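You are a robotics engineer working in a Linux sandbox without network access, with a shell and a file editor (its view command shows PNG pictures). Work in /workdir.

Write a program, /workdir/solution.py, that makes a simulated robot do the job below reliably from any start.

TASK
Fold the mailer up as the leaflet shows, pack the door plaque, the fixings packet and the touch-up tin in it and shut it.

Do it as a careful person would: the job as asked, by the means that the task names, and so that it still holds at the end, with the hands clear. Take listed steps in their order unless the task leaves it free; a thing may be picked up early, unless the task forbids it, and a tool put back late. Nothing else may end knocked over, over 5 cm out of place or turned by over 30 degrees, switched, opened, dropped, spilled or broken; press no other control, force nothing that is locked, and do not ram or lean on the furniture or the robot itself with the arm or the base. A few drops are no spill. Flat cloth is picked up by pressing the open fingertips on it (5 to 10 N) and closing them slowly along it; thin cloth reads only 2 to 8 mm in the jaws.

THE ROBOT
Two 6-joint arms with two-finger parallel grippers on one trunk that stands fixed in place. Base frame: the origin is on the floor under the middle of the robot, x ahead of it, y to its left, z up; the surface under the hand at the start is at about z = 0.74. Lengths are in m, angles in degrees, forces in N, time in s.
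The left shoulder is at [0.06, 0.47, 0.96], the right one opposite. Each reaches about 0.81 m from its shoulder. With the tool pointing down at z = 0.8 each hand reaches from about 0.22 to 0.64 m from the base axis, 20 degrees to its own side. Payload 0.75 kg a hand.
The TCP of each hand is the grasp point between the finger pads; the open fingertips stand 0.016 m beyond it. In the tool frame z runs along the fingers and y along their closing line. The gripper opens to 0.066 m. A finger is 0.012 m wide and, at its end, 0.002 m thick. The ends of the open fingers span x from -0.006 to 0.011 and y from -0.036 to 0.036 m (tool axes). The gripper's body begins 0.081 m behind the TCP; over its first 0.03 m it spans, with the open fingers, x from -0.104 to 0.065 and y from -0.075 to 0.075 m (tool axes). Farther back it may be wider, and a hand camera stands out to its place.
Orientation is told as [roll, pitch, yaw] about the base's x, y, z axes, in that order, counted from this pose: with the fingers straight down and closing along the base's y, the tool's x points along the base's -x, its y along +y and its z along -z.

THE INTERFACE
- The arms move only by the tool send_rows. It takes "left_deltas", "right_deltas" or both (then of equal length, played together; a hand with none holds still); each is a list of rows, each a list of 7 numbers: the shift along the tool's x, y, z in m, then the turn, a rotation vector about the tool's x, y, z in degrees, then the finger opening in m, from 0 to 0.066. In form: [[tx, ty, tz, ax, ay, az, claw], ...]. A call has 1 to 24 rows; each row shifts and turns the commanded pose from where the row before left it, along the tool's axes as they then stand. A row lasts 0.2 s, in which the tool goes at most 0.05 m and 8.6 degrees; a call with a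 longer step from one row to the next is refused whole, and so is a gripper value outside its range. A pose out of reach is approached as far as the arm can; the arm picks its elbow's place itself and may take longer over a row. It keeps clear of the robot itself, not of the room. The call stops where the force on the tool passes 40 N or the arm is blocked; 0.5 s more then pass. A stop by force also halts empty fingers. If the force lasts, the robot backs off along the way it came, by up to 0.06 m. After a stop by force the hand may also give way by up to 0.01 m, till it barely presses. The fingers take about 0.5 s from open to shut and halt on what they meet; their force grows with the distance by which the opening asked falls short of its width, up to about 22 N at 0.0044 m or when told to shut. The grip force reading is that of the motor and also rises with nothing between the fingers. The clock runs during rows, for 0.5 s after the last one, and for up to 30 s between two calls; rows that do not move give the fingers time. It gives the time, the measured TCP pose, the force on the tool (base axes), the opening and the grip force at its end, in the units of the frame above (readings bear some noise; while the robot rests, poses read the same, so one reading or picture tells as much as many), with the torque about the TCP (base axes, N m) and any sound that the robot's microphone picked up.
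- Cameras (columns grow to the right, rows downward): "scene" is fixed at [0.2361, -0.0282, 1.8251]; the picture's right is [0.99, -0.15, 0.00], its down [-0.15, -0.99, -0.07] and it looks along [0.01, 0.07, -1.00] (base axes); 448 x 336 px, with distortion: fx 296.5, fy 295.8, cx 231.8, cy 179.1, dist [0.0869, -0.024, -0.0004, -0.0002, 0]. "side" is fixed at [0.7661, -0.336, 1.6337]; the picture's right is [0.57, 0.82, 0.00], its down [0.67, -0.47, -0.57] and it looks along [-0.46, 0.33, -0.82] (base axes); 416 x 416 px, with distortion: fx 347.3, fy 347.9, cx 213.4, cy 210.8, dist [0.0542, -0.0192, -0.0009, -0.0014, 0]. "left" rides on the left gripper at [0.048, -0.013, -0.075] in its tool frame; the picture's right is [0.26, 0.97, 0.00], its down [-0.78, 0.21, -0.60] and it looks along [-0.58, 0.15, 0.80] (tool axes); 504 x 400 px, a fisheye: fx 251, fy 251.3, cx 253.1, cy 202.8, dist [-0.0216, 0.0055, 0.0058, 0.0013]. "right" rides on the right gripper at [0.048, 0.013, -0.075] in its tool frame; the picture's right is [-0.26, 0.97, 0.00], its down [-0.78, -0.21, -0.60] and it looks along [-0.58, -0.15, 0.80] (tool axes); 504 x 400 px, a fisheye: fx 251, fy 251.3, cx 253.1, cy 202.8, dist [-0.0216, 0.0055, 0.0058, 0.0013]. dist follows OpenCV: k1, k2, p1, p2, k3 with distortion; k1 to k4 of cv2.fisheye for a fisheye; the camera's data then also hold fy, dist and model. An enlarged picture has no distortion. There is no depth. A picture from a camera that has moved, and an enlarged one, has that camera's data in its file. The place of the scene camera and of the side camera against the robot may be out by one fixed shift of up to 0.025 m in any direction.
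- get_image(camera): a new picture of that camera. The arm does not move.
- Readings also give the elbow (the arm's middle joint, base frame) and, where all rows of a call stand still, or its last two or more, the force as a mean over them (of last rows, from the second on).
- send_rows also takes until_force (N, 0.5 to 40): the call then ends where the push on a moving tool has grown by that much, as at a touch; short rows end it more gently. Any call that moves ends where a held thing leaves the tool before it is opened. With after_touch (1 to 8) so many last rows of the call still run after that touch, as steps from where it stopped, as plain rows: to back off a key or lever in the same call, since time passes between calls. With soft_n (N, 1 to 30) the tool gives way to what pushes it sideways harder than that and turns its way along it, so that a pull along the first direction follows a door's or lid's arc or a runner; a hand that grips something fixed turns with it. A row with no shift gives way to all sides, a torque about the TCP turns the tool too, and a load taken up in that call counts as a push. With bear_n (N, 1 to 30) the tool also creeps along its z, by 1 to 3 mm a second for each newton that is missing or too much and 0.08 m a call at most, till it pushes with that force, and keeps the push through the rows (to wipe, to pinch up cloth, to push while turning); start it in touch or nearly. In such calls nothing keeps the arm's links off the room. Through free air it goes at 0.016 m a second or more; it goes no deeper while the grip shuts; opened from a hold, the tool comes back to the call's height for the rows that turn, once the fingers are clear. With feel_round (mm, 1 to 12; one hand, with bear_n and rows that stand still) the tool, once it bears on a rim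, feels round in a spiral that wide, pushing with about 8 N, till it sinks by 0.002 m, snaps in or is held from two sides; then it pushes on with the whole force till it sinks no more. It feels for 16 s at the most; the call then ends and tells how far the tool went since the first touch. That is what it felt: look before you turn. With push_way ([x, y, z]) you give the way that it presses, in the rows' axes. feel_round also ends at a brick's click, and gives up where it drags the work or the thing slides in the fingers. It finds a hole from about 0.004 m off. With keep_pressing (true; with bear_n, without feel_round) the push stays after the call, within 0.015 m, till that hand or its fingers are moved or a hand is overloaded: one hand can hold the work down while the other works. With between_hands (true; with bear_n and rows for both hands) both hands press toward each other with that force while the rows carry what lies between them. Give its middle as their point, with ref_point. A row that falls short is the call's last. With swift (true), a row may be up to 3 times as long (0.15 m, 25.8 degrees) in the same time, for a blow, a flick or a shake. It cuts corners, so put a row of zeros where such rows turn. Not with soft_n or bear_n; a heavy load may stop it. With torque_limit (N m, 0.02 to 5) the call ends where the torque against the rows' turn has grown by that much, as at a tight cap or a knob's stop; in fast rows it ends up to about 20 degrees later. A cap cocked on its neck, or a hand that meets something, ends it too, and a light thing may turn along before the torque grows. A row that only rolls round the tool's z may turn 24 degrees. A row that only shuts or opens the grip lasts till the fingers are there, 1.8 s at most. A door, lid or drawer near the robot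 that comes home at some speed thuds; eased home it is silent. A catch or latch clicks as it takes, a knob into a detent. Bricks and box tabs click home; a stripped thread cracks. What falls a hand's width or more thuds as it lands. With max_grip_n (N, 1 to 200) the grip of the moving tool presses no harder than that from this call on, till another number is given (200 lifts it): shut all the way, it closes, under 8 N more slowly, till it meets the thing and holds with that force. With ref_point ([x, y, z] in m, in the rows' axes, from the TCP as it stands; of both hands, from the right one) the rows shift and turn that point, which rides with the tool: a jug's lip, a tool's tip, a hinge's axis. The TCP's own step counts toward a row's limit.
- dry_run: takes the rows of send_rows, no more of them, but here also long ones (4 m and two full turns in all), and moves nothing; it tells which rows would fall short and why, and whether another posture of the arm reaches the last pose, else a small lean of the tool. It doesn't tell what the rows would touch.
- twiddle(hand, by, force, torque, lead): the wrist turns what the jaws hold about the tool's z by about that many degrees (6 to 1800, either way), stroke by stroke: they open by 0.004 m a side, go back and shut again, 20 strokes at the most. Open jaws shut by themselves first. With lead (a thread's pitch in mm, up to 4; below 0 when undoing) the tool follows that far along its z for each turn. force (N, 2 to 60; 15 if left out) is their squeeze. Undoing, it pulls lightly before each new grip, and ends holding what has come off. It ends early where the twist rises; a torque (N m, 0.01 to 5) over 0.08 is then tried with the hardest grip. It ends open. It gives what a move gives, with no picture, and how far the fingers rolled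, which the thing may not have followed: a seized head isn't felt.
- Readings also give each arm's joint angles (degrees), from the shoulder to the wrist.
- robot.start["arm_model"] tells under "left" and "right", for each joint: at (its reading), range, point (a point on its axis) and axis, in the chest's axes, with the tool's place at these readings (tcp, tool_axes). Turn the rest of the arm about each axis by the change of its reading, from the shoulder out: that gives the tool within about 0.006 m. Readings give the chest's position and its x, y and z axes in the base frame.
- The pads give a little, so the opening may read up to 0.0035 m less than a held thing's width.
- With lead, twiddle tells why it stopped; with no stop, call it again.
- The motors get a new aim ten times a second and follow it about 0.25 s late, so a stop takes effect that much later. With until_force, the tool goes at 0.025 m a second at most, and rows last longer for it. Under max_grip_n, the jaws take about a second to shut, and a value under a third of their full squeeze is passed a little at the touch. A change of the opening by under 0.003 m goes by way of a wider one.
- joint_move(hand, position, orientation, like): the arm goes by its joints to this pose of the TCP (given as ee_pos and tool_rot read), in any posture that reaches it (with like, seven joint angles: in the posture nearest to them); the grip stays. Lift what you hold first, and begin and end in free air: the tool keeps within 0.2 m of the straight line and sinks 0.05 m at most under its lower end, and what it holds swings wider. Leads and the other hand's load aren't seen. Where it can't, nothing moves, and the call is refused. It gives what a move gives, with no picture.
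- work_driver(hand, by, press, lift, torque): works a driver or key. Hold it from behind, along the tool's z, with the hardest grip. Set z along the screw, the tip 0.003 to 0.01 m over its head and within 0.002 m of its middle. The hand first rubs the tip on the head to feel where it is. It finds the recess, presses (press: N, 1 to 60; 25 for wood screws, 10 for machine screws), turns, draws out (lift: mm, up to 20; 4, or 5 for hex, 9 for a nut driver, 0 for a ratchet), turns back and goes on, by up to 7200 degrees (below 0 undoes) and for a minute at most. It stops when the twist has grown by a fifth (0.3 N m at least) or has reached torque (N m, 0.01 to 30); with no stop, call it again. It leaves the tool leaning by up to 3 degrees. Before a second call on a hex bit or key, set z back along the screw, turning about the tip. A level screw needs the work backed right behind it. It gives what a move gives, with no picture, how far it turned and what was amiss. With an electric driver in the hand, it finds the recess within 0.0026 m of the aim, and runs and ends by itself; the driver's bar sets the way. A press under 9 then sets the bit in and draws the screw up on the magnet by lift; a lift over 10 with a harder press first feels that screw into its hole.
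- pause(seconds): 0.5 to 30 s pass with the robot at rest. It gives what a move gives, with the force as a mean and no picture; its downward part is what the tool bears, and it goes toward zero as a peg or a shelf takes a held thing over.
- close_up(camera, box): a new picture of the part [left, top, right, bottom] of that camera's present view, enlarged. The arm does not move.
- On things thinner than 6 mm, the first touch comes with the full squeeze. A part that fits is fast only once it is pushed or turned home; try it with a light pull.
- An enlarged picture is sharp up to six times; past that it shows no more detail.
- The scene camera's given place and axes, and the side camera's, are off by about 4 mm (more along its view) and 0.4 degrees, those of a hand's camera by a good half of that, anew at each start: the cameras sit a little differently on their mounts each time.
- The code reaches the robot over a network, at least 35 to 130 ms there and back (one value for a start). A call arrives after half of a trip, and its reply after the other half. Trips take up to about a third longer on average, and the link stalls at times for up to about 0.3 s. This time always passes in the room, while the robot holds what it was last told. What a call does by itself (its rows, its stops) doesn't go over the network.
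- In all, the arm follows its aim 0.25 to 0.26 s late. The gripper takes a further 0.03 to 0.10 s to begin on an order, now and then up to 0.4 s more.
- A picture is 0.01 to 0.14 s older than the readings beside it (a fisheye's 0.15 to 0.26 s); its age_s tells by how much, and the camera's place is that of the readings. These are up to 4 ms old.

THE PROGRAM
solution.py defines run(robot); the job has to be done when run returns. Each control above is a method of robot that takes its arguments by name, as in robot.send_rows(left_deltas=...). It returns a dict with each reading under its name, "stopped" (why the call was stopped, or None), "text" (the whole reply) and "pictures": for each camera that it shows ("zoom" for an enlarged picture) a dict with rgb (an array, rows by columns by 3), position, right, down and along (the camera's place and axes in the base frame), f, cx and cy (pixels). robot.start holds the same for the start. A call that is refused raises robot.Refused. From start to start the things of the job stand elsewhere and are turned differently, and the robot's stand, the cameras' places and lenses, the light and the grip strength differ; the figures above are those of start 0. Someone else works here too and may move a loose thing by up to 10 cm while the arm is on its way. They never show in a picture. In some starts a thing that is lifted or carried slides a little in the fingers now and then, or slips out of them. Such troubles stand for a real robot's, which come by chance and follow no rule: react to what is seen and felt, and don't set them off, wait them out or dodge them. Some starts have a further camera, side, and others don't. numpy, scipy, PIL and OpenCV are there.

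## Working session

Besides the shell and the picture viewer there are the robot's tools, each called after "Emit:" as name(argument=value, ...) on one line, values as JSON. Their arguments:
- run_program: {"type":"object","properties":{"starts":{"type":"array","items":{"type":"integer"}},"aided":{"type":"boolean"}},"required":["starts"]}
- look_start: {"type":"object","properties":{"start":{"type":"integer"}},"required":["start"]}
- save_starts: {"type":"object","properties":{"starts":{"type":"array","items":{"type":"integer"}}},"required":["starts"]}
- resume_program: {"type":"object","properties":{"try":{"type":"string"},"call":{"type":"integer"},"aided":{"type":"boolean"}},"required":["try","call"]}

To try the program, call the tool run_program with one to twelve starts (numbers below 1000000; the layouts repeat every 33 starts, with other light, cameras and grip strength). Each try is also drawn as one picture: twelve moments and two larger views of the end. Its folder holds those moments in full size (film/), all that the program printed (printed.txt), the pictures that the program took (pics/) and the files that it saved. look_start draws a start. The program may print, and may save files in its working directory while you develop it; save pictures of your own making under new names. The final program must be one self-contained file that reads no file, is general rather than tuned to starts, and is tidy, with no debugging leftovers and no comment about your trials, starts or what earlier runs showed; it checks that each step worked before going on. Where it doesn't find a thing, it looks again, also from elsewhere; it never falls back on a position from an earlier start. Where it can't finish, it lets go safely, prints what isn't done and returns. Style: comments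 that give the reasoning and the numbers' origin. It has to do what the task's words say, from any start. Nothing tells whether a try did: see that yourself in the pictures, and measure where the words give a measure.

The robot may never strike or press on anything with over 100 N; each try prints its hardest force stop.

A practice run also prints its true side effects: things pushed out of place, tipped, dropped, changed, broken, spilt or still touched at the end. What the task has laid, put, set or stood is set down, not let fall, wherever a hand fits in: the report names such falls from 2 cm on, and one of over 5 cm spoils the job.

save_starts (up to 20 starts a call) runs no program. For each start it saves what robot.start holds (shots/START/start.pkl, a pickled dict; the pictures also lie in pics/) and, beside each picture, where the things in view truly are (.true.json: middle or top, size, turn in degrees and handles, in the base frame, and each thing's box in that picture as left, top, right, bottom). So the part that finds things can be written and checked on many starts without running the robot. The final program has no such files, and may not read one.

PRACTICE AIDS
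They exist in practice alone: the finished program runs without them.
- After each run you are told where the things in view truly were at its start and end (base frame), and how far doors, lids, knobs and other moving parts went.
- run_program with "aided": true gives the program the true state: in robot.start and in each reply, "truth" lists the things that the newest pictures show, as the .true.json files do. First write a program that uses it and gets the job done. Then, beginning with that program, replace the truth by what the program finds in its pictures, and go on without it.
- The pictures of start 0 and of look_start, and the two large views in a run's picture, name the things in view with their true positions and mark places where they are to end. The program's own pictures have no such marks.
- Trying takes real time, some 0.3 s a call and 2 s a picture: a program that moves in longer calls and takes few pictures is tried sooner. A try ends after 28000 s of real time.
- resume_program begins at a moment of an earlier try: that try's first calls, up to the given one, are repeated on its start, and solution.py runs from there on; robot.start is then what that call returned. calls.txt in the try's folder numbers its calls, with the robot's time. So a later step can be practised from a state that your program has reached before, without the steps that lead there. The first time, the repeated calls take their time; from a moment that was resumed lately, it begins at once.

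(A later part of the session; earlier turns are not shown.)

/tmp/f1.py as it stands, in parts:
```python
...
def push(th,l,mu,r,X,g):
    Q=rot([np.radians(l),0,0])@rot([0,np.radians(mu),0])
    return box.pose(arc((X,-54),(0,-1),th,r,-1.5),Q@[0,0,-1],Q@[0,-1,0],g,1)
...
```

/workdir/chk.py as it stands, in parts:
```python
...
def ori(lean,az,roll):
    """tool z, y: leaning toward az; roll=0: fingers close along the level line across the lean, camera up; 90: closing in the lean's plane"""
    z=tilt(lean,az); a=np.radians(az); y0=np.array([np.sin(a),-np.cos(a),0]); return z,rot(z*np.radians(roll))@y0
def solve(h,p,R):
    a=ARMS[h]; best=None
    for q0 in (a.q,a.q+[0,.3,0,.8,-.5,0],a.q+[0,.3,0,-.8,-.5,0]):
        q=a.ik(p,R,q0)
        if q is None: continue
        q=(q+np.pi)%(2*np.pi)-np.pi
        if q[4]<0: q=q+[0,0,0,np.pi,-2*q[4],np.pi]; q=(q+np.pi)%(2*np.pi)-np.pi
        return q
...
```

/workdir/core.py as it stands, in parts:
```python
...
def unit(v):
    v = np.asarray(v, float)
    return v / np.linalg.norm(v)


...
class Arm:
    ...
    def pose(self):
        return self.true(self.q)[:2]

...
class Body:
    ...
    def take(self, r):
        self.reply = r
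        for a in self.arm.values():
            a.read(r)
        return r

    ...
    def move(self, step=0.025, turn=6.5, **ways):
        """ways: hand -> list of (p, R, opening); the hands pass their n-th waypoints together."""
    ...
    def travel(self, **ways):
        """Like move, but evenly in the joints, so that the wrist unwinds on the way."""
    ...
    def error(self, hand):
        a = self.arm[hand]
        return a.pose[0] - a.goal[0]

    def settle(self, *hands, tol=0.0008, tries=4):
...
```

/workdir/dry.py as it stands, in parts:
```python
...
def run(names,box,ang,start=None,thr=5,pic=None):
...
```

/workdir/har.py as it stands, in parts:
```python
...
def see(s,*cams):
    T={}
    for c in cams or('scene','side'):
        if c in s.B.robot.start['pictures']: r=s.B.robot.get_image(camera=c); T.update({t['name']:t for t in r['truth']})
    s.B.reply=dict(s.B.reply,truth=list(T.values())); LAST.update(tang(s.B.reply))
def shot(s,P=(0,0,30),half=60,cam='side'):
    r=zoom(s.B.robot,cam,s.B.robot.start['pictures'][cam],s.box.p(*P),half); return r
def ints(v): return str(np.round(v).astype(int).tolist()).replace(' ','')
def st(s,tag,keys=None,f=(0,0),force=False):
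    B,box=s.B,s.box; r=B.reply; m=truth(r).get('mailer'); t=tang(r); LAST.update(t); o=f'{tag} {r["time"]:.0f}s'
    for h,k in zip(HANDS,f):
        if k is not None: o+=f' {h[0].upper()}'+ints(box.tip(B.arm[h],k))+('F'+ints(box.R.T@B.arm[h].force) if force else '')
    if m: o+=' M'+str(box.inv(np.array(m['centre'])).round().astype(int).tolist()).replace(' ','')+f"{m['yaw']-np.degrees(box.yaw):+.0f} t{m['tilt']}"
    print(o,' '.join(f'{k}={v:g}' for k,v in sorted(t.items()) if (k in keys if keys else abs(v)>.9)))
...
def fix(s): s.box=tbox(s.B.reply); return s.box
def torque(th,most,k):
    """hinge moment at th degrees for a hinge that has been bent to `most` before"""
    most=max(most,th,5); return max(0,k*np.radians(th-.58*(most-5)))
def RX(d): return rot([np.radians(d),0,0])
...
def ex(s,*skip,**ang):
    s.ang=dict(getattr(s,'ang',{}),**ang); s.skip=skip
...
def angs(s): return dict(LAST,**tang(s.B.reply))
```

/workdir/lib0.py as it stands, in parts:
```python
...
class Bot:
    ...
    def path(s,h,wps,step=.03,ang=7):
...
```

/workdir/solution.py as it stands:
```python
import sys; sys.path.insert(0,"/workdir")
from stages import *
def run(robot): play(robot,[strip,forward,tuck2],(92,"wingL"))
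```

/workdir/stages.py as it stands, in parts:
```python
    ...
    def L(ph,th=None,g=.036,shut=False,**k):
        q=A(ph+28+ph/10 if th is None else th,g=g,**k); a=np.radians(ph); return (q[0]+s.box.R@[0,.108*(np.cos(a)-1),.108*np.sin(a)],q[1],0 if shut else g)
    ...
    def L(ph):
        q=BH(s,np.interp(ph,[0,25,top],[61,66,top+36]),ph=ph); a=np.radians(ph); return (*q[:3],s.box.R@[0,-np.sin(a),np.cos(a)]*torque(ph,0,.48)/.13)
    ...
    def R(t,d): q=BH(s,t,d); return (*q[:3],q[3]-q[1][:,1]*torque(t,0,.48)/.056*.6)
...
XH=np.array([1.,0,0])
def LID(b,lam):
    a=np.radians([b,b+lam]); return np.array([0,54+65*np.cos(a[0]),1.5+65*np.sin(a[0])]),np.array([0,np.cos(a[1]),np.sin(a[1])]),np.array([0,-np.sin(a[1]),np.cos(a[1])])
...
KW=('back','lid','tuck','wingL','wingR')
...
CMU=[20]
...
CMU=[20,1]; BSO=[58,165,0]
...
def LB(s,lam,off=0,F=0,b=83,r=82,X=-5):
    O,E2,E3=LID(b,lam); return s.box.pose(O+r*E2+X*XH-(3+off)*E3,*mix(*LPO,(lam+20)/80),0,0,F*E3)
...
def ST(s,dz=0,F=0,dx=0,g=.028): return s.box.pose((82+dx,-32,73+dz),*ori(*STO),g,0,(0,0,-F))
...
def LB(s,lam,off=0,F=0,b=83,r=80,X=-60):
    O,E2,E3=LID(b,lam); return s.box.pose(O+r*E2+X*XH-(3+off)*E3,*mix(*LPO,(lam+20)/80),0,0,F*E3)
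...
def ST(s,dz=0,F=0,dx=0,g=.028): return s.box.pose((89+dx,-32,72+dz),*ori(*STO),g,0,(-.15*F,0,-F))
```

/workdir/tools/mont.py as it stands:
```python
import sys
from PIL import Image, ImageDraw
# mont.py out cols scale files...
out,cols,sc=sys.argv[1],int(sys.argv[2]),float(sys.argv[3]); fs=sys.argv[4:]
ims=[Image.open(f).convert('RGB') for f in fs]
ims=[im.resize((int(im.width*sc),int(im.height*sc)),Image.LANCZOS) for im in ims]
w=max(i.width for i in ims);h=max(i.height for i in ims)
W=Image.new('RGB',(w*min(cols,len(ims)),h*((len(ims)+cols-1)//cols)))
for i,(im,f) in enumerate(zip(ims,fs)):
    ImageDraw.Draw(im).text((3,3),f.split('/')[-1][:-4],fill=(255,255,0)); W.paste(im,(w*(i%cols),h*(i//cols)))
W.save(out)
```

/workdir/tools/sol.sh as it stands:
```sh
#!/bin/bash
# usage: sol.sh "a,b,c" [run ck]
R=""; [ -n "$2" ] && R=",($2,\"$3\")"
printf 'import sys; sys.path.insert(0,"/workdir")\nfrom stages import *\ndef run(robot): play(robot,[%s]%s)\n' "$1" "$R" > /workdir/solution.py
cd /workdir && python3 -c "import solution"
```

```bash
cd /workdir; cat >> stages.py <<'E'
CX=[20]; BSO=[55,24,0]
def CG(s,lam,tau,pitch,off=0,a=40,b=83,load=0,g=.054):
    """near finger on the tuck"""
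    O,E2,E3=LID(b,lam); _,T2,T3=LID(b,lam+tau); Q=RX(pitch)@rot([0,np.radians(CMU[0]),0])
    return s.box.pose(O+CX[0]*XH+104.7*E2+a*T2-(2+off)*T3,-Q[:,2],CMU[1]*Q[:,1],g,-CMU[1],load*T3*torque(tau,100,.42)/a*1000)
def CL(s,lam,pitch,g,F=0,b=83,off=0):
    O,E2,E3=LID(b,lam); Q=RX(pitch)@rot([0,np.radians(CMU[0]),0])
    return s.box.pose(O+CX[0]*XH+66*E2-(2+off)*E3,-Q[:,2],CMU[1]*Q[:,1],g,CMU[1],F*E3)
def BS(s,off=0,b=84,z=56,F=0,X=28): return s.box.pose((X,54+z/np.tan(np.radians(b))+6+off,z),*ori(*BSO),0,0,(0,-F,0))
def tuck2(s):
    B=s.B; fix(s); p=lambda tag:st(s,tag,KW+('front',),f=(-CMU[1],0),force=True); l0,b,t0=[angs(s)[k] for k in('lid','back','tuck')]; A=lambda *a,**k:CG(s,*a,b=b,**k); L=lambda *a,**k:CL(s,*a,b=b,**k)
    away=s.box.pose((160,100,110),*ori(*BSO)); B.move(right=[ST(s,0,dx=-7),ST(s,8),ST(s,20,dx=60)])
    B.travel(left=[s.box.pose((-130,0,205),*ori(40,190,70),.054),A(l0,t0,5,22)],right=[away,BS(s,22,X=60)]); see(s); fix(s); ex(s,'tuck','back'); B.move(left=[None,A(l0,t0,5,6)],right=[BS(s,15),BS(s,1)],free=True); p('ready'); ex(s,*s.skip,'lid')
    B.move(left=[A(l0,t0,5,load=.2),A((l0+45)/2,t0+5,5,load=.3),A(45,t0+10,5,load=.5),None]); see(s); p('45'); ex(s,*s.skip,lid=50)
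    T=[(50,t0+22,7,1,0),(54,80,10,1,1),(56,90,12,1,3),(58,100,14,1,5),(60,107,16,1,6)]
    B.move(left=[A(l,t,w,load=u) for l,t,w,u,f in T]+[None],right=[BS(s,F=f) for l,t,w,u,f in T]+[None]); see(s); p('bent'); shot(s,(0,0,70),110); ex(s,*s.skip,lid=70)
def tuck3(s):
    B=s.B; p=lambda tag:st(s,tag,KW+('front',),f=(-CMU[1],0),force=True); b=84; A=lambda *a,**k:CG(s,*a,b=b,**k); L=lambda *a,**k:CL(s,*a,b=b,**k); away=s.box.pose((160,100,110),*ori(*BSO))
    B.move(left=[A(l,107,l-44,load=1) for l in(63,66,69,72,75)]+[None]); see(s); p('entered'); shot(s,(0,0,70),110)
    B.move(left=[L(77,25,.062,5),L(82,15,.066,7),L(88,8,.066,9),L(94,2,.066,11),L(99,0,.066,13),None,None],right=[BS(s,F=3),BS(s,F=1),BS(s,2),BS(s,10)]); see(s); p('pressed'); ex(s,*s.skip,lid=95,tuck=90)
    B.take(B.robot.pause(seconds=3)); B.move(left=[L(97,0,.066),L(97,0,.066,off=20),L(97,0,.066,off=80)],right=[BS(s,22,X=60),away]); see(s); p('free')
    B.take(B.robot.pause(seconds=20)); see(s); p('later'); shot(s,(0,0,50),80)
E
cat > /tmp/d11.py <<'E'
import sys; sys.path.insert(0,'/workdir')
from dry import *
A=dict(back=84,front=84,lid=17,earFL=90,earFR=90,earBL=90,earBR=90,outerL=90,outerR=90,topL=82,topR=82,innerL=98,innerR=98,wingL=92,wingR=92,tuck=45)
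for code in sys.argv[2:] or ['']:
    print('--',code); bx=[.337,-.008,-90]; exec(code,dict(vars(stages),bx=bx))
    try: run(sys.argv[1],Box(bx[0],bx[1],np.radians(bx[2])),A,lambda s:dict(left=stages.LB(s,22,20,X=-140),right=stages.ST(s)))
    except Trouble as e: print(e)
E
python3 /tmp/d11.py tuck2,tuck3 "" "CMU[0]=-32"
```

```text
-- 
tuck2:567 n=32 Lforce=-11@31 Rforce=3@31
tuck2:567 n=3 Lforce=-11@0 Rlid=0@2 Rforce=2@1 RwingR=4@2
tuck2:568 n=6 Lforce=-6@0
tuck2:570 n=6 Rforce=-3@4
tuck3:573 n=6 Lstand=3@4
tuck3:574 n=12 Rforce=-2@0 Lforce=-0@9 Lstand=2@2
tuck3:575 n=13 Lforce=3@0 Rforce=3@2
-- CMU[0]=-32
tuck2:567 n=31 Lforce=-2@30 Rforce=3@30
tuck2:567 n=3 Lforce=-2@0 Rlid=0@2 Rforce=2@1 RwingR=4@2
tuck2:568 n=6 Lforce=0@0
tuck2:570 n=6 Rforce=-3@4
tuck3:573 n=6 Lstand=3@4
tuck3:574 n=12 Rforce=-2@0 Lstand=2@3 Lforce=2@9 Lwrist=4@3
tuck3:575 n=13 Rforce=3@2
```

```bash
cd /workdir; echo "CMU[0]=-30" >> stages.py; tools/sol.sh tuck2,tuck3 92 forward
```

```text
(no output)
```

Emit:
resume_program(try="092_start27", call=233, aided=true)

```text
start 27: the program ran to its end; ended at 426 s after 29 calls; force stops 0; side effects: mailer lid is still touched; mailer flap is still touched; mailer does not stay where it was left; picture: runs/094_start27/film.png
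truly, at the start (base frame, m): mailer middle [0.324, -0.002, 0.741], turned -87.0 degrees; door plaque middle [0.3, 0.336, 0.748], turned 127.0 degrees; mailer inside top [0.328, -0.002, 0.743], turned -87.0 degrees; fixings packet middle [0.381, -0.291, 0.748], turned 132.0 degrees; touch-up tin middle [0.486, -0.314, 0.748], turned -162.0 degrees; mailer left back ear middle [0.403, 0.116, 0.741], turned to 0.0 degrees (shut 90.0, open 0.0); mailer left lid wing middle [0.49, 0.112, 0.741], turned to 0.0 degrees (shut 90.0, open 0.0); mailer left outer wall middle [0.317, 0.124, 0.741], turned to -0.0 degrees (shut 90.0, open 0.0); mailer left wall top middle [0.316, 0.16, 0.741], turned to 0.0 degrees (shut 90.0, open 0.0); mailer back wall middle [0.41, 0.002, 0.741], turned to -0.0 degrees (shut 90.0, open 0.0); mailer left inner wall middle [0.314, 0.195, 0.741], turned to 0.0 degrees (shut 90.0, open 0.0); mailer lid middle [0.495, 0.006, 0.741], turned to -0.0 degrees (shut 90.0, open 0.0); mailer left front ear middle [0.233, 0.107, 0.741], turned to -0.0 degrees (shut 90.0, open 0.0); mailer tuck flap middle [0.576, 0.011, 0.741], turned to -0.0 degrees (shut 90.0, open 0.0); mailer front wall middle [0.238, -0.006, 0.741], turned to 0.0 degrees (shut 90.0, open 0.0); mailer right back ear middle [0.414, -0.111, 0.741], turned to 0.0 degrees (shut 90.0, open 0.0)
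truly, at the end (base frame, m): mailer middle [0.298, -0.029, 0.763], turned -86.0 degrees; door plaque middle [0.3, 0.336, 0.748], turned 127.0 degrees; mailer inside top [0.302, -0.028, 0.764], turned -86.0 degrees; fixings packet middle [0.399, -0.248, 0.748], turned 119.0 degrees; touch-up tin middle [0.486, -0.314, 0.748], turned -162.0 degrees; mailer tuck flap middle [0.302, -0.005, 0.912], turned to 88.2 degrees (shut 90.0, open 0.0); mailer lid middle [0.345, -0.009, 0.869], turned to 22.9 degrees (shut 90.0, open 0.0); mailer right lid wing middle [0.327, -0.092, 0.875], turned to 92.4 degrees (shut 90.0, open 0.0); mailer left lid wing middle [0.317, 0.069, 0.85], turned to 90.9 degrees (shut 90.0, open 0.0); mailer right wall top middle [0.313, -0.107, 0.84], turned to 92.2 degrees (shut 90.0, open 0.0); mailer front wall middle [0.246, -0.026, 0.803], turned to 84.6 degrees (shut 90.0, open 0.0); mailer back wall middle [0.356, -0.021, 0.788], turned to 91.0 degrees (shut 90.0, open 0.0); mailer left wall top middle [0.302, 0.071, 0.814], turned to 79.7 degrees (shut 90.0, open 0.0); mailer right inner wall middle [0.308, -0.109, 0.808], turned to 87.2 degrees (shut 90.0, open 0.0); mailer right front ear middle [0.276, -0.113, 0.814], turned to 89.4 degrees (shut 90.0, open 0.0); mailer right outer wall middle [0.308, -0.116, 0.809], turned to 89.6 degrees (shut 90.0, open 0.0)
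truly, parts that move: mailer left back ear turns from 90 (shut) to 0 (open) degrees: 0 at the start, 0 to 89.4 on the way, 89.4 at the end; mailer left lid wing turns from 90 (shut) to 0 (open) degrees: 0 at the start, 0 to 91.1 on the way, 90.9 at the end; mailer left outer wall turns from 90 (shut) to 0 (open) degrees: -0 at the start, -0 to 89.6 on the way, 89.6 at the end; mailer left wall top turns from 90 (shut) to 0 (open) degrees: 0 at the start, 0 to 79.9 on the way, 79.7 at the end; mailer back wall turns from 90 (shut) to 0 (open) degrees: -0 at the start, -0 to 91.2 on the way, 91 at the end; mailer left inner wall turns from 90 (shut) to 0 (open) degrees: 0 at the start, 0 to 99.3 on the way, 99.3 at the end; mailer lid turns from 90 (shut) to 0 (open) degrees: -0 at the start, -23.2 to 60.7 on the way, 22.9 at the end; mailer left front ear turns from 90 (shut) to 0 (open) degrees: -0 at the start, -0 to -0 on the way, -0 at the end
ready 389s L[20,10,198]F[17,15,0] R[26,68,60]F[-9,17,-8] M[0,0,1]+0 t0 back=84.7 front=84.7 lid=16.4 tuck=44.7 wingL=91 wingR=92.4
45 391s L[19,-46,149]F[16,11,-1] R[26,67,60]F[-7,13,-8] M[0,-4,3]+0 t1 back=84.7 front=84.7 lid=40.6 tuck=67 wingL=91 wingR=92.4
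bent 393s L[16,-30,90]F[3,0,8] R[27,62,58]F[1,4,7] M[-3,0,1]-3 t0 back=84.7 front=84.7 lid=59.9 tuck=122 wingL=90.9 wingR=92.4
== tuck2 call 247
entered 395s L[14,-27,69]F[2,0,6] R[27,60,56]F[1,6,7] M[-4,-1,1]-4 t0 back=84.8 front=84.7 lid=60.7 tuck=127.9 wingL=90.9 wingR=92.4
pressed 398s L[24,-53,88]F[-15,-6,31] R[32,77,55]F[8,-16,5] M[8,-23,1]-6 t0 back=91.2 front=84.7 lid=32.4 tuck=123.7 wingL=90.9 wingR=92.4
free 405s L[20,-71,148]F[-1,-1,-9] R[164,98,109]F[-5,12,-6] M[26,-49,26]+1 t13 back=91.2 front=84.7 lid=22.9 tuck=99.1 wingL=90.9 wingR=92.4
later 426s L[22,-70,156]F[4,3,-4] R[164,98,112]F[-2,5,-4] M[24,-47,23]+2 t12 back=91 front=84.6 lid=22.9 tuck=88.3 wingL=90.9 wingR=92.4
== tuck3 call 262
```

```bash
cd /workdir; ls runs/094_start27/pics | head -40; python3 tools/mont.py view/a.png 3 1.0 runs/094_start27/pics/*zoom*.png
```

```text
285_side.json
285_side.png
291_scene.json
291_scene.png
292_side.json
292_side.png
295_scene.json
295_scene.png
296_side.json
296_side.png
298_scene.json
298_scene.png
299_side.json
299_side.png
300_zoom.json
300_zoom.png
302_scene.json
302_scene.png
303_side.json
303_side.png
304_zoom.json
304_zoom.png
306_scene.json
306_scene.png
307_side.json
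307_side.png
310_scene.json
310_scene.png
311_side.json
311_side.png
313_scene.json
313_scene.png
314_side.json
314_side.png
315_zoom.json
315_zoom.png
```

View /workdir/view/a.png

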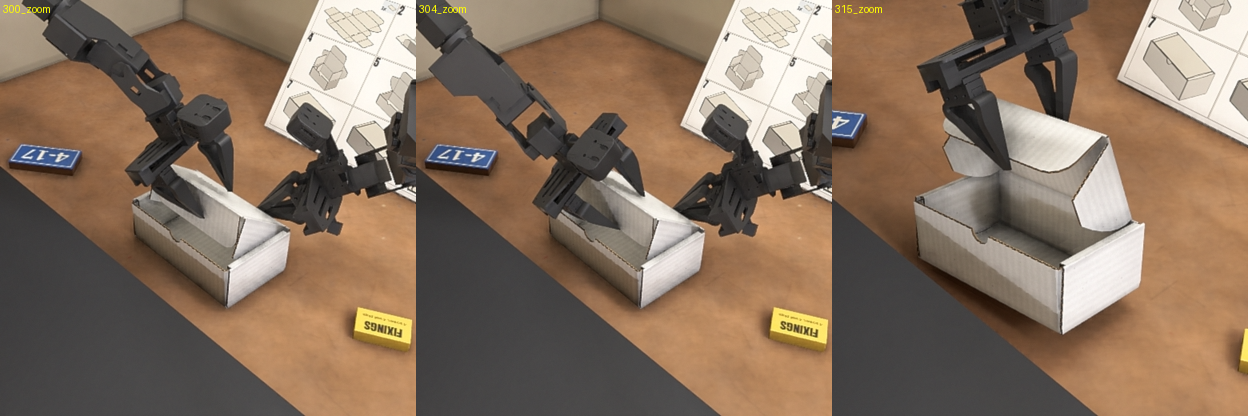

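```bash
cd /workdir; cat >> stages.py <<'E'
def follow(s,h,W,F=None,gain=.35,rep=None,**others):
    """pass the waypoints one by one, and add to the push what the hand stayed behind"""
    B=s.B; a=B.arm[h]; F=a.push.copy() if F is None else F
    for i,w in enumerate(W):
        F=F-B.error(h)*1000*gain; F*=min(1,20/np.linalg.norm(F))
        B.move(**{h:[(*w[:3],F),None]})
        if rep: rep(i)
    return F
def CS(s,lam,tau,a,b=84,wide=0,up=0):
    O,E2,E3=LID(b,lam); _,T2,T3=LID(b,lam+tau); n=O+104.7*E2+a*T2-2*T3; f=O+(104.7-a)*E2-2*E3; d=unit(f-n); Q=RX(np.degrees(np.arctan2(d[2],d[1])))@rot([0,np.radians(CMU[0]),0])
    return s.box.pose(f+CX[0]*XH,-Q[:,2],CMU[1]*Q[:,1],np.linalg.norm(f-n)/1000+wide,CMU[1])
def tuck3(s):
    B=s.B; fix(s); p=lambda tag:st(s,tag,KW+('front',),f=(-CMU[1],0),force=True); b=84; L=lambda *a,**k:CL(s,*a,b=b,**k); away=s.box.pose((160,100,110),*ori(*BSO))
    def rep(i): see(s,'side'); p(str(i)+ints(s.box.R.T@B.error('left')*1000)+ints(s.box.R.T@B.arm['left'].push))
    F=follow(s,'left',[CS(s,l,105,a) for l,a in((60,38),(62,37),(65,35),(68,32),(71,29),(74,26),(77,23),(79,21))],rep=rep); shot(s,(0,0,70),110)
    O,E2,E3=LID(b,79); q=CS(s,79,105,21,wide=.02); B.move(left=[(*q[:3],4*s.box.R@E3),None]); rep('opened')
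    def L(lam,pitch,g,F=0,off=0):
        O,E2,E3=LID(b,lam); Q=RX(pitch)@rot([0,np.radians(CMU[0]),0]); return s.box.pose(O+CX[0]*XH+84*E2-(2+off)*E3,-Q[:,2],CMU[1]*Q[:,1],g,CMU[1],F*E3)
    B.move(left=[L(80,15,.06,5),L(82,0,.066,6),L(88,-10,.066,8),L(94,-15,.066,11),L(99,-15,.066,13),None,None],right=[BS(s,F=3),BS(s,F=1),BS(s,2),BS(s,10)]); see(s); p('pressed'); ex(s,*s.skip,lid=95,tuck=90); shot(s,(0,0,70),110)
    B.take(B.robot.pause(seconds=3)); B.move(left=[L(97,-15,.066),L(97,-15,.066,off=20),L(97,-15,.066,off=80)],right=[BS(s,22,X=60),away]); see(s); p('free')
    B.take(B.robot.pause(seconds=20)); see(s); p('later'); shot(s,(0,0,50),80)
E
tools/sol.sh tuck3 94 tuck2
```

```text
(no output)
```

Emit:
resume_program(try="094_start27", call=247, aided=true)

```text
start 27: the program ran to its end; ended at 443 s after 37 calls; force stops 0; side effects: none; picture: runs/095_start27/film.png
truly, at the start (base frame, m): mailer middle [0.324, -0.002, 0.741], turned -87.0 degrees; door plaque middle [0.3, 0.336, 0.748], turned 127.0 degrees; mailer inside top [0.328, -0.002, 0.743], turned -87.0 degrees; fixings packet middle [0.381, -0.291, 0.748], turned 132.0 degrees; touch-up tin middle [0.486, -0.314, 0.748], turned -162.0 degrees; mailer left back ear middle [0.403, 0.116, 0.741], turned to 0.0 degrees (shut 90.0, open 0.0); mailer left lid wing middle [0.49, 0.112, 0.741], turned to 0.0 degrees (shut 90.0, open 0.0); mailer left outer wall middle [0.317, 0.124, 0.741], turned to -0.0 degrees (shut 90.0, open 0.0); mailer left wall top middle [0.316, 0.16, 0.741], turned to 0.0 degrees (shut 90.0, open 0.0); mailer back wall middle [0.41, 0.002, 0.741], turned to -0.0 degrees (shut 90.0, open 0.0); mailer left inner wall middle [0.314, 0.195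, 0.741], turned to 0.0 degrees (shut 90.0, open 0.0); mailer lid middle [0.495, 0.006, 0.741], turned to -0.0 degrees (shut 90.0, open 0.0); mailer left front ear middle [0.233, 0.107, 0.741], turned to -0.0 degrees (shut 90.0, open 0.0); mailer tuck flap middle [0.576, 0.011, 0.741], turned to -0.0 degrees (shut 90.0, open 0.0); mailer front wall middle [0.238, -0.006, 0.741], turned to 0.0 degrees (shut 90.0, open 0.0); mailer right back ear middle [0.414, -0.111, 0.741], turned to 0.0 degrees (shut 90.0, open 0.0)
truly, at the end (base frame, m): mailer middle [0.313, -0.006, 0.741], turned -93.0 degrees; door plaque middle [0.3, 0.336, 0.748], turned 127.0 degrees; fixings packet middle [0.399, -0.248, 0.748], turned 119.0 degrees; touch-up tin middle [0.486, -0.314, 0.748], turned -162.0 degrees; mailer tuck flap middle [0.27, -0.004, 0.846], turned to 85.1 degrees (shut 90.0, open 0.0); mailer lid middle [0.331, -0.007, 0.837], turned to 59.7 degrees (shut 90.0, open 0.0); mailer right lid wing middle [0.313, -0.087, 0.818], turned to 92.4 degrees (shut 90.0, open 0.0); mailer right wall top middle [0.309, -0.096, 0.806], turned to 92.3 degrees (shut 90.0, open 0.0); mailer left lid wing middle [0.321, 0.075, 0.818], turned to 90.8 degrees (shut 90.0, open 0.0); mailer front wall middle [0.256, -0.004, 0.774], turned to 84.4 degrees (shut 90.0, open 0.0); mailer left wall top middle [0.317, 0.084, 0.807], turned to 79.8 degrees (shut 90.0, open 0.0); mailer right back ear middle [0.342, -0.098, 0.775], turned to 89.4 degrees (shut 90.0, open 0.0); mailer right inner wall middle [0.309, -0.092, 0.774], turned to 87.0 degrees (shut 90.0, open 0.0); mailer back wall middle [0.37, -0.009, 0.774], turned to 84.1 degrees (shut 90.0, open 0.0); mailer right front ear middle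 [0.276, -0.095, 0.775], turned to 89.4 degrees (shut 90.0, open 0.0); mailer right outer wall middle [0.309, -0.1, 0.774], turned to 89.5 degrees (shut 90.0, open 0.0)
truly, parts that move: mailer left back ear turns from 90 (shut) to 0 (open) degrees: 0 at the start, 0 to 89.4 on the way, 89.4 at the end; mailer left lid wing turns from 90 (shut) to 0 (open) degrees: 0 at the start, 0 to 91 on the way, 90.8 at the end; mailer left outer wall turns from 90 (shut) to 0 (open) degrees: -0 at the start, -0 to 89.6 on the way, 89.6 at the end; mailer left wall top turns from 90 (shut) to 0 (open) degrees: 0 at the start, 0 to 79.9 on the way, 79.8 at the end; mailer back wall turns from 90 (shut) to 0 (open) degrees: -0 at the start, -0 to 85.4 on the way, 84.1 at the end; mailer left inner wall turns from 90 (shut) to 0 (open) degrees: 0 at the start, 0 to 0 on the way, 0 at the end; mailer lid turns from 90 (shut) to 0 (open) degrees: -0 at the start, -0 to 98.3 on the way, 59.7 at the end; mailer left front ear turns from 90 (shut) to 0 (open) degrees: -0 at the start, -0 to -0 on the way, -0 at the end
RESUME MISMATCH 0.0012999999999999678
0[-3,6,1][1,5,-3] 394s L[17,-32,94]F[15,9,-3] R[24,55,53]F[0,3,5] M[-2,-7,1]-1 t0 back=84.9 front=84.7 lid=51.8 tuck=126.9 wingL=90.9 wingR=92.4
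1[-2,4,1][3,3,-3] 395s L[18,-36,91]F[13,11,0] R[24,53,52]F[0,0,4] M[-1,-10,1]-2 t0 back=84.9 front=84.7 lid=52 tuck=125.7 wingL=90.9 wingR=92.4
   >> 396.2 ['stopped in row 2 (left hand): the held thing left the tool; the commanded pose is now the measured one']
2[0,3,2][3,1,-4] 397s L[21,-39,88]F[-1,0,8] R[27,58,52]F[8,-12,5] M[2,-12,1]-1 t0 back=84.9 front=84.7 lid=54.4 tuck=125.5 wingL=90.9 wingR=92.4
   >> 399.2 ['stopped in row 2 (left hand): the held thing left the tool; the commanded pose is now the measured one']
3[0,0,-2][3,0,-4] 400s L[20,-41,82]F[4,3,4] R[25,56,53]F[0,-1,3] M[2,-16,1]-2 t0 back=85 front=84.7 lid=61.2 tuck=130.5 wingL=90.9 wingR=92.4
   >> 401.1 ['stopped in row 2 (left hand): the held thing left the tool; the commanded pose is now the measured one']
4[1,-2,-2][3,0,-3] 402s L[20,-43,81]F[-4,-2,4] R[25,55,50]F[-4,9,-1] M[3,-19,1]-1 t0 back=85.2 front=84.7 lid=65 tuck=134.1 wingL=90.9 wingR=92.4
5[0,0,1][3,1,-3] 404s L[21,-41,80]F[5,0,6] R[25,55,50]F[-4,6,-1] M[3,-20,1]-1 t0 back=85.3 front=84.7 lid=65.5 tuck=137.1 wingL=90.9 wingR=92.4
   >> 405.2 ['stopped in row 2 (left hand): the held thing left the tool; the commanded pose is now the measured one']
   >> 406.1 ['stopped in row 1 (left hand): the held thing left the tool; the commanded pose is now the measured one']
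6[0,1,1][3,1,-3] 408s L[20,-41,78]F[2,2,6] R[25,55,51]F[7,-10,3] M[3,-20,1]-1 t0 back=85.3 front=84.7 lid=69.4 tuck=141.2 wingL=90.9 wingR=92.4
   >> 408.7 ['stopped in row 2 (left hand): the held thing left the tool; the commanded pose is now the measured one']
7[0,0,1][3,0,-3] 410s L[20,-42,77]F[0,3,5] R[25,55,51]F[5,-10,3] M[3,-23,1]-0 t0 back=85.4 front=84.7 lid=72.6 tuck=146.1 wingL=90.9 wingR=92.4
opened[-2,-1,-3][0,-1,-4] 411s L[18,-60,61]F[2,2,6] R[25,55,51]F[6,-8,2] M[1,-25,1]-1 t0 back=85.4 front=84.7 lid=75.3 tuck=120.4 wingL=90.8 wingR=92.4
pressed 415s L[18,-86,86]F[-3,-1,27] R[33,79,54]F[8,-15,4] M[0,-32,1]-1 t0 back=84.3 front=84.4 lid=98.1 tuck=84 wingR=92.4
free 422s L[21,-86,167]F[-1,-2,-9] R[165,100,108]F[-6,15,-7] M[5,-31,1]-2 t0 back=84.1 front=84.4 lid=59.7 tuck=85.1 wingL=90.8 wingR=92.4
later 443s L[23,-85,175]F[4,4,-3] R[166,99,111]F[-3,6,-4] M[5,-31,1]-2 t0 back=84.1 front=84.4 lid=59.7 tuck=85.1 wingL=90.8 wingR=92.4
== tuck3 call 284
```

```bash
cd /workdir; cat >> stages.py <<'E'
def NF(s,lam,tau,pitch,g,mu=-30,off=0,a=47,b=83.5,F=(0,0,0),at=None):
    """near finger on the tuck"""
    O,E2,E3=LID(b,lam); _,T2,T3=LID(b,lam+tau); Q=RX(pitch)@rot([0,np.radians(mu),0]); z=-Q[:,2]
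    p=O+104.7*E2+a*T2-(2+off)*T3 if at is None else np.array([0,*at]); low=np.sign(mu)*Q[:,0]*4.7
    return s.box.pose(p+CX[0]*XH-low*(low@T3>0),z,Q[:,1],g,-1,F)
def need(lam,tau,a=47,b=83.5):
    O,E2,E3=LID(b,lam); _,T2,T3=LID(b,lam+tau); arm=lambda v:[-v[2]/1000,v[1]/1000]
    F=np.linalg.solve([arm(a*T2),arm(104.7*E2+a*T2)],[min(torque(tau,0,.42),.42*np.radians(tau-45)),torque(lam,0,.44)]); return np.array([0,*F])
def tuck2(s):
    B=s.B; fix(s); p=lambda tag:st(s,tag+ints(s.box.R.T@B.error('left')*1000),KW+('front',),f=(-1,0),force=True); l0,b,t0=[angs(s)[k] for k in('lid','back','tuck')]
    A=lambda l,t,w,g,mu=-30,u=1,d=0,**k:NF(s,l,t,w,g,mu,F=u*need(l,t)+d,**k)
    away=s.box.pose((160,100,110),*ori(*BSO)); B.move(right=[ST(s,0,dx=-7),ST(s,8),ST(s,20,dx=60)])
    B.travel(left=[s.box.pose((-130,0,205),*ori(45,190,70),.02),A(l0,t0,0,.02,-42,0,off=20)],right=[away,BS(s,22,X=60)]); see(s); fix(s); ex(s,'tuck','back'); B.move(left=[None,A(l0,t0,0,.02,-42,0,off=5)],right=[BS(s,15),BS(s,0)],free=True); B.settle('left','right'); p('ready'); ex(s,*s.skip,'lid')
    B.move(left=[A(l0,t0+3,0,.02,-42,.5),A(l0+8,t0+10,3,.03,-40),A(35,60,8,.05,-36),A(45,68,14,.066,-32),None]); see(s,'side'); p('45'); ex(s,*s.skip,lid=50); d=np.zeros(3)
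    for W in([(49,76,18),(52,84,22)],[(55,91,25),(58,97,28)],[(62,99,30),(65,99,31)],[(68,99,32),(71,98,33)]):
        B.move(left=[A(*w,.066,u=.8,d=d) for w in W]+[None]); see(s,'side'); p(str(W[-1])); d=d-.4*s.box.R.T@B.error('left')*1000
    shot(s,(0,0,70),110); ex(s,*s.skip,lid=75); s.F=.8*need(71,98)+d
def tuck3(s):
    B=s.B; p=lambda tag:st(s,tag,KW+('front',),f=(-1,0),force=True); away=s.box.pose((160,100,110),*ori(*BSO)); A=lambda w,at,F:NF(s,71,98,w,.066,at=at,F=F)
    B.move(left=[A(26,(-51,67),s.F),A(20,(-51,68),s.F*.7+[0,0,-3]),A(13,(-53,71),[0,1,-7]),None]); see(s,'side'); p('on lid')
    B.move(left=[A(5,(-56,74),[0,0,-9]),A(-3,(-60,77),[0,0,-11]),A(-12,(-64,80),[0,0,-14]),None,None],right=[BS(s,2),BS(s,10)]); see(s); p('pressed'); ex(s,*s.skip,lid=95,tuck=90); shot(s,(0,0,70),110)
    B.take(B.robot.pause(seconds=3)); B.move(left=[A(-12,(-64,82),[0,0,0]),A(-12,(-64,100),[0,0,0]),A(-12,(-64,160),[0,0,0])],right=[BS(s,22,X=60),away]); see(s); p('free')
    B.take(B.robot.pause(seconds=30)); see(s); p('later'); shot(s,(0,0,50),80)
E
python3 /tmp/d11.py tuck2,tuck3; tools/sol.sh tuck2,tuck3 92 forward
```

```text
-- 
tuck2:611 n=31 Lforce=2@30 Rforce=3@30
tuck2:611 n=3 Rlid=0@2 Rforce=2@1 Lforce=2@0 RwingR=3@2
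tuck2:614 n=3 Lstand=2@1
tuck3:618 n=6 Lforce=4@2 Lstand=5@0
tuck3:619 n=8 Lforce=-1@5 Rforce=1@3
tuck3:620 n=13 Lforce=2@0 Rforce=3@2
```

Emit:
resume_program(try="092_start27", call=233, aided=true)

```text
start 27: the program ran to its end; ended at 443 s after 36 calls; force stops 0; side effects: none; picture: runs/096_start27/film.png
truly, at the start (base frame, m): mailer middle [0.324, -0.002, 0.741], turned -87.0 degrees; door plaque middle [0.3, 0.336, 0.748], turned 127.0 degrees; mailer inside top [0.328, -0.002, 0.743], turned -87.0 degrees; fixings packet middle [0.381, -0.291, 0.748], turned 132.0 degrees; touch-up tin middle [0.486, -0.314, 0.748], turned -162.0 degrees; mailer left back ear middle [0.403, 0.116, 0.741], turned to 0.0 degrees (shut 90.0, open 0.0); mailer left lid wing middle [0.49, 0.112, 0.741], turned to 0.0 degrees (shut 90.0, open 0.0); mailer left outer wall middle [0.317, 0.124, 0.741], turned to -0.0 degrees (shut 90.0, open 0.0); mailer left wall top middle [0.316, 0.16, 0.741], turned to 0.0 degrees (shut 90.0, open 0.0); mailer back wall middle [0.41, 0.002, 0.741], turned to -0.0 degrees (shut 90.0, open 0.0); mailer left inner wall middle [0.314, 0.195, 0.741], turned to 0.0 degrees (shut 90.0, open 0.0); mailer lid middle [0.495, 0.006, 0.741], turned to -0.0 degrees (shut 90.0, open 0.0); mailer left front ear middle [0.233, 0.107, 0.741], turned to -0.0 degrees (shut 90.0, open 0.0); mailer tuck flap middle [0.576, 0.011, 0.741], turned to -0.0 degrees (shut 90.0, open 0.0); mailer front wall middle [0.238, -0.006, 0.741], turned to 0.0 degrees (shut 90.0, open 0.0); mailer right back ear middle [0.414, -0.111, 0.741], turned to 0.0 degrees (shut 90.0, open 0.0)
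truly, at the end (base frame, m): mailer middle [0.34, -0.003, 0.741], turned -88.0 degrees; door plaque middle [0.3, 0.336, 0.748], turned 127.0 degrees; fixings packet middle [0.399, -0.248, 0.748], turned 119.0 degrees; touch-up tin middle [0.486, -0.314, 0.748], turned -162.0 degrees; mailer lid middle [0.348, -0.002, 0.804], turned to 98.1 degrees (shut 90.0, open 0.0); mailer right wall top middle [0.344, -0.093, 0.806], turned to 92.4 degrees (shut 90.0, open 0.0); mailer right back ear middle [0.377, -0.091, 0.775], turned to 89.4 degrees (shut 90.0, open 0.0); mailer tuck flap middle [0.293, -0.005, 0.773], turned to 80.6 degrees (shut 90.0, open 0.0); mailer front wall middle [0.283, -0.005, 0.774], turned to 84.3 degrees (shut 90.0, open 0.0); mailer right lid wing middle [0.353, -0.083, 0.78], turned to 92.4 degrees (shut 90.0, open 0.0); mailer left wall top middle [0.337, 0.088, 0.807], turned to 79.9 degrees (shut 90.0, open 0.0); mailer right outer wall middle [0.344, -0.096, 0.774], turned to 89.5 degrees (shut 90.0, open 0.0); mailer right inner wall middle [0.344, -0.089, 0.774], turned to 86.9 degrees (shut 90.0, open 0.0); mailer right front ear middle [0.311, -0.094, 0.775], turned to 89.4 degrees (shut 90.0, open 0.0); mailer back wall middle [0.398, 0.0, 0.774], turned to 84.4 degrees (shut 90.0, open 0.0); mailer left lid wing middle [0.346, 0.079, 0.78], turned to 90.9 degrees (shut 90.0, open 0.0)
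truly, parts that move: mailer left back ear turns from 90 (shut) to 0 (open) degrees: 0 at the start, 0 to 89.4 on the way, 89.4 at the end; mailer left lid wing turns from 90 (shut) to 0 (open) degrees: 0 at the start, 0 to 91 on the way, 90.9 at the end; mailer left outer wall turns from 90 (shut) to 0 (open) degrees: -0 at the start, -0 to 89.6 on the way, 89.6 at the end; mailer left wall top turns from 90 (shut) to 0 (open) degrees: 0 at the start, 0 to 79.9 on the way, 79.9 at the end; mailer back wall turns from 90 (shut) to 0 (open) degrees: -0 at the start, -0 to 84.7 on the way, 84.4 at the end; mailer left inner wall turns from 90 (shut) to 0 (open) degrees: 0 at the start, 0 to 0 on the way, 0 at the end; mailer lid turns from 90 (shut) to 0 (open) degrees: -0 at the start, -0 to 98.2 on the way, 98.1 at the end; mailer left front ear turns from 90 (shut) to 0 (open) degrees: -0 at the start, -0 to -0 on the way, -0 at the end
ready[0,1,0] 393s L[23,8,205]F[-13,-10,0] R[29,67,56]F[0,-1,-8] M[0,0,1]+0 t0 back=84.7 front=84.7 lid=16.3 tuck=44.7 wingL=91 wingR=92.4
45[-4,2,-4] 395s L[20,-48,135]F[4,2,7] R[29,67,57]F[0,1,-8] M[-1,-1,1]+0 t0 back=84.7 front=84.7 lid=41.2 tuck=79.4 wingL=91 wingR=92.4
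(52, 84, 22)[-4,5,-3] 396s L[20,-47,110]F[2,1,8] R[29,67,58]F[-2,3,-6] M[-2,1,1]+0 t0 back=84.7 front=84.7 lid=49.2 tuck=92.9 wingL=91 wingR=92.4
(58, 97, 28)[0,2,1] 398s L[24,-46,96]F[3,0,8] R[28,68,58]F[-2,3,-7] M[0,4,1]+1 t0 back=84.7 front=84.7 lid=54.5 tuck=97.2 wingL=91 wingR=92.4
(65, 99, 31)[0,1,1] 399s L[24,-48,81]F[0,0,6] R[28,68,59]F[-2,4,-7] M[0,4,1]+1 t0 back=84.7 front=84.7 lid=62.1 tuck=97.2 wingL=91 wingR=92.4
(71, 98, 33)[0,1,1] 400s L[24,-50,70]F[3,0,5] R[28,68,59]F[-1,4,-6] M[0,4,2]+1 t0 back=84.7 front=84.7 lid=65.1 tuck=97.9 wingL=91 wingR=92.4
== tuck2 call 255
on lid 402s L[22,-52,68]F[-11,-8,8] R[28,68,60]F[-1,5,-6] M[0,5,1]+1 t0 back=84.5 front=84.5 lid=82.1 tuck=91.1 wingL=90.9 wingR=92.4
pressed 404s L[20,-55,81]F[-15,-9,21] R[32,77,52]F[8,-15,5] M[-2,-1,1]+1 t0 back=84.4 front=84.3 lid=98.1 tuck=80.6 wingR=92.4
free 412s L[25,-60,165]F[0,0,-8] R[164,99,108]F[-6,15,-7] M[-1,-4,1]+0 t0 back=84.4 front=84.3 lid=98.1 tuck=80.6 wingR=92.4
later 442s L[27,-59,175]F[4,3,-2] R[165,99,113]F[-2,3,-3] M[-1,-4,1]+0 t0 back=84.4 front=84.3 lid=98.1 tuck=80.6 wingR=92.4
== tuck3 call 269
```

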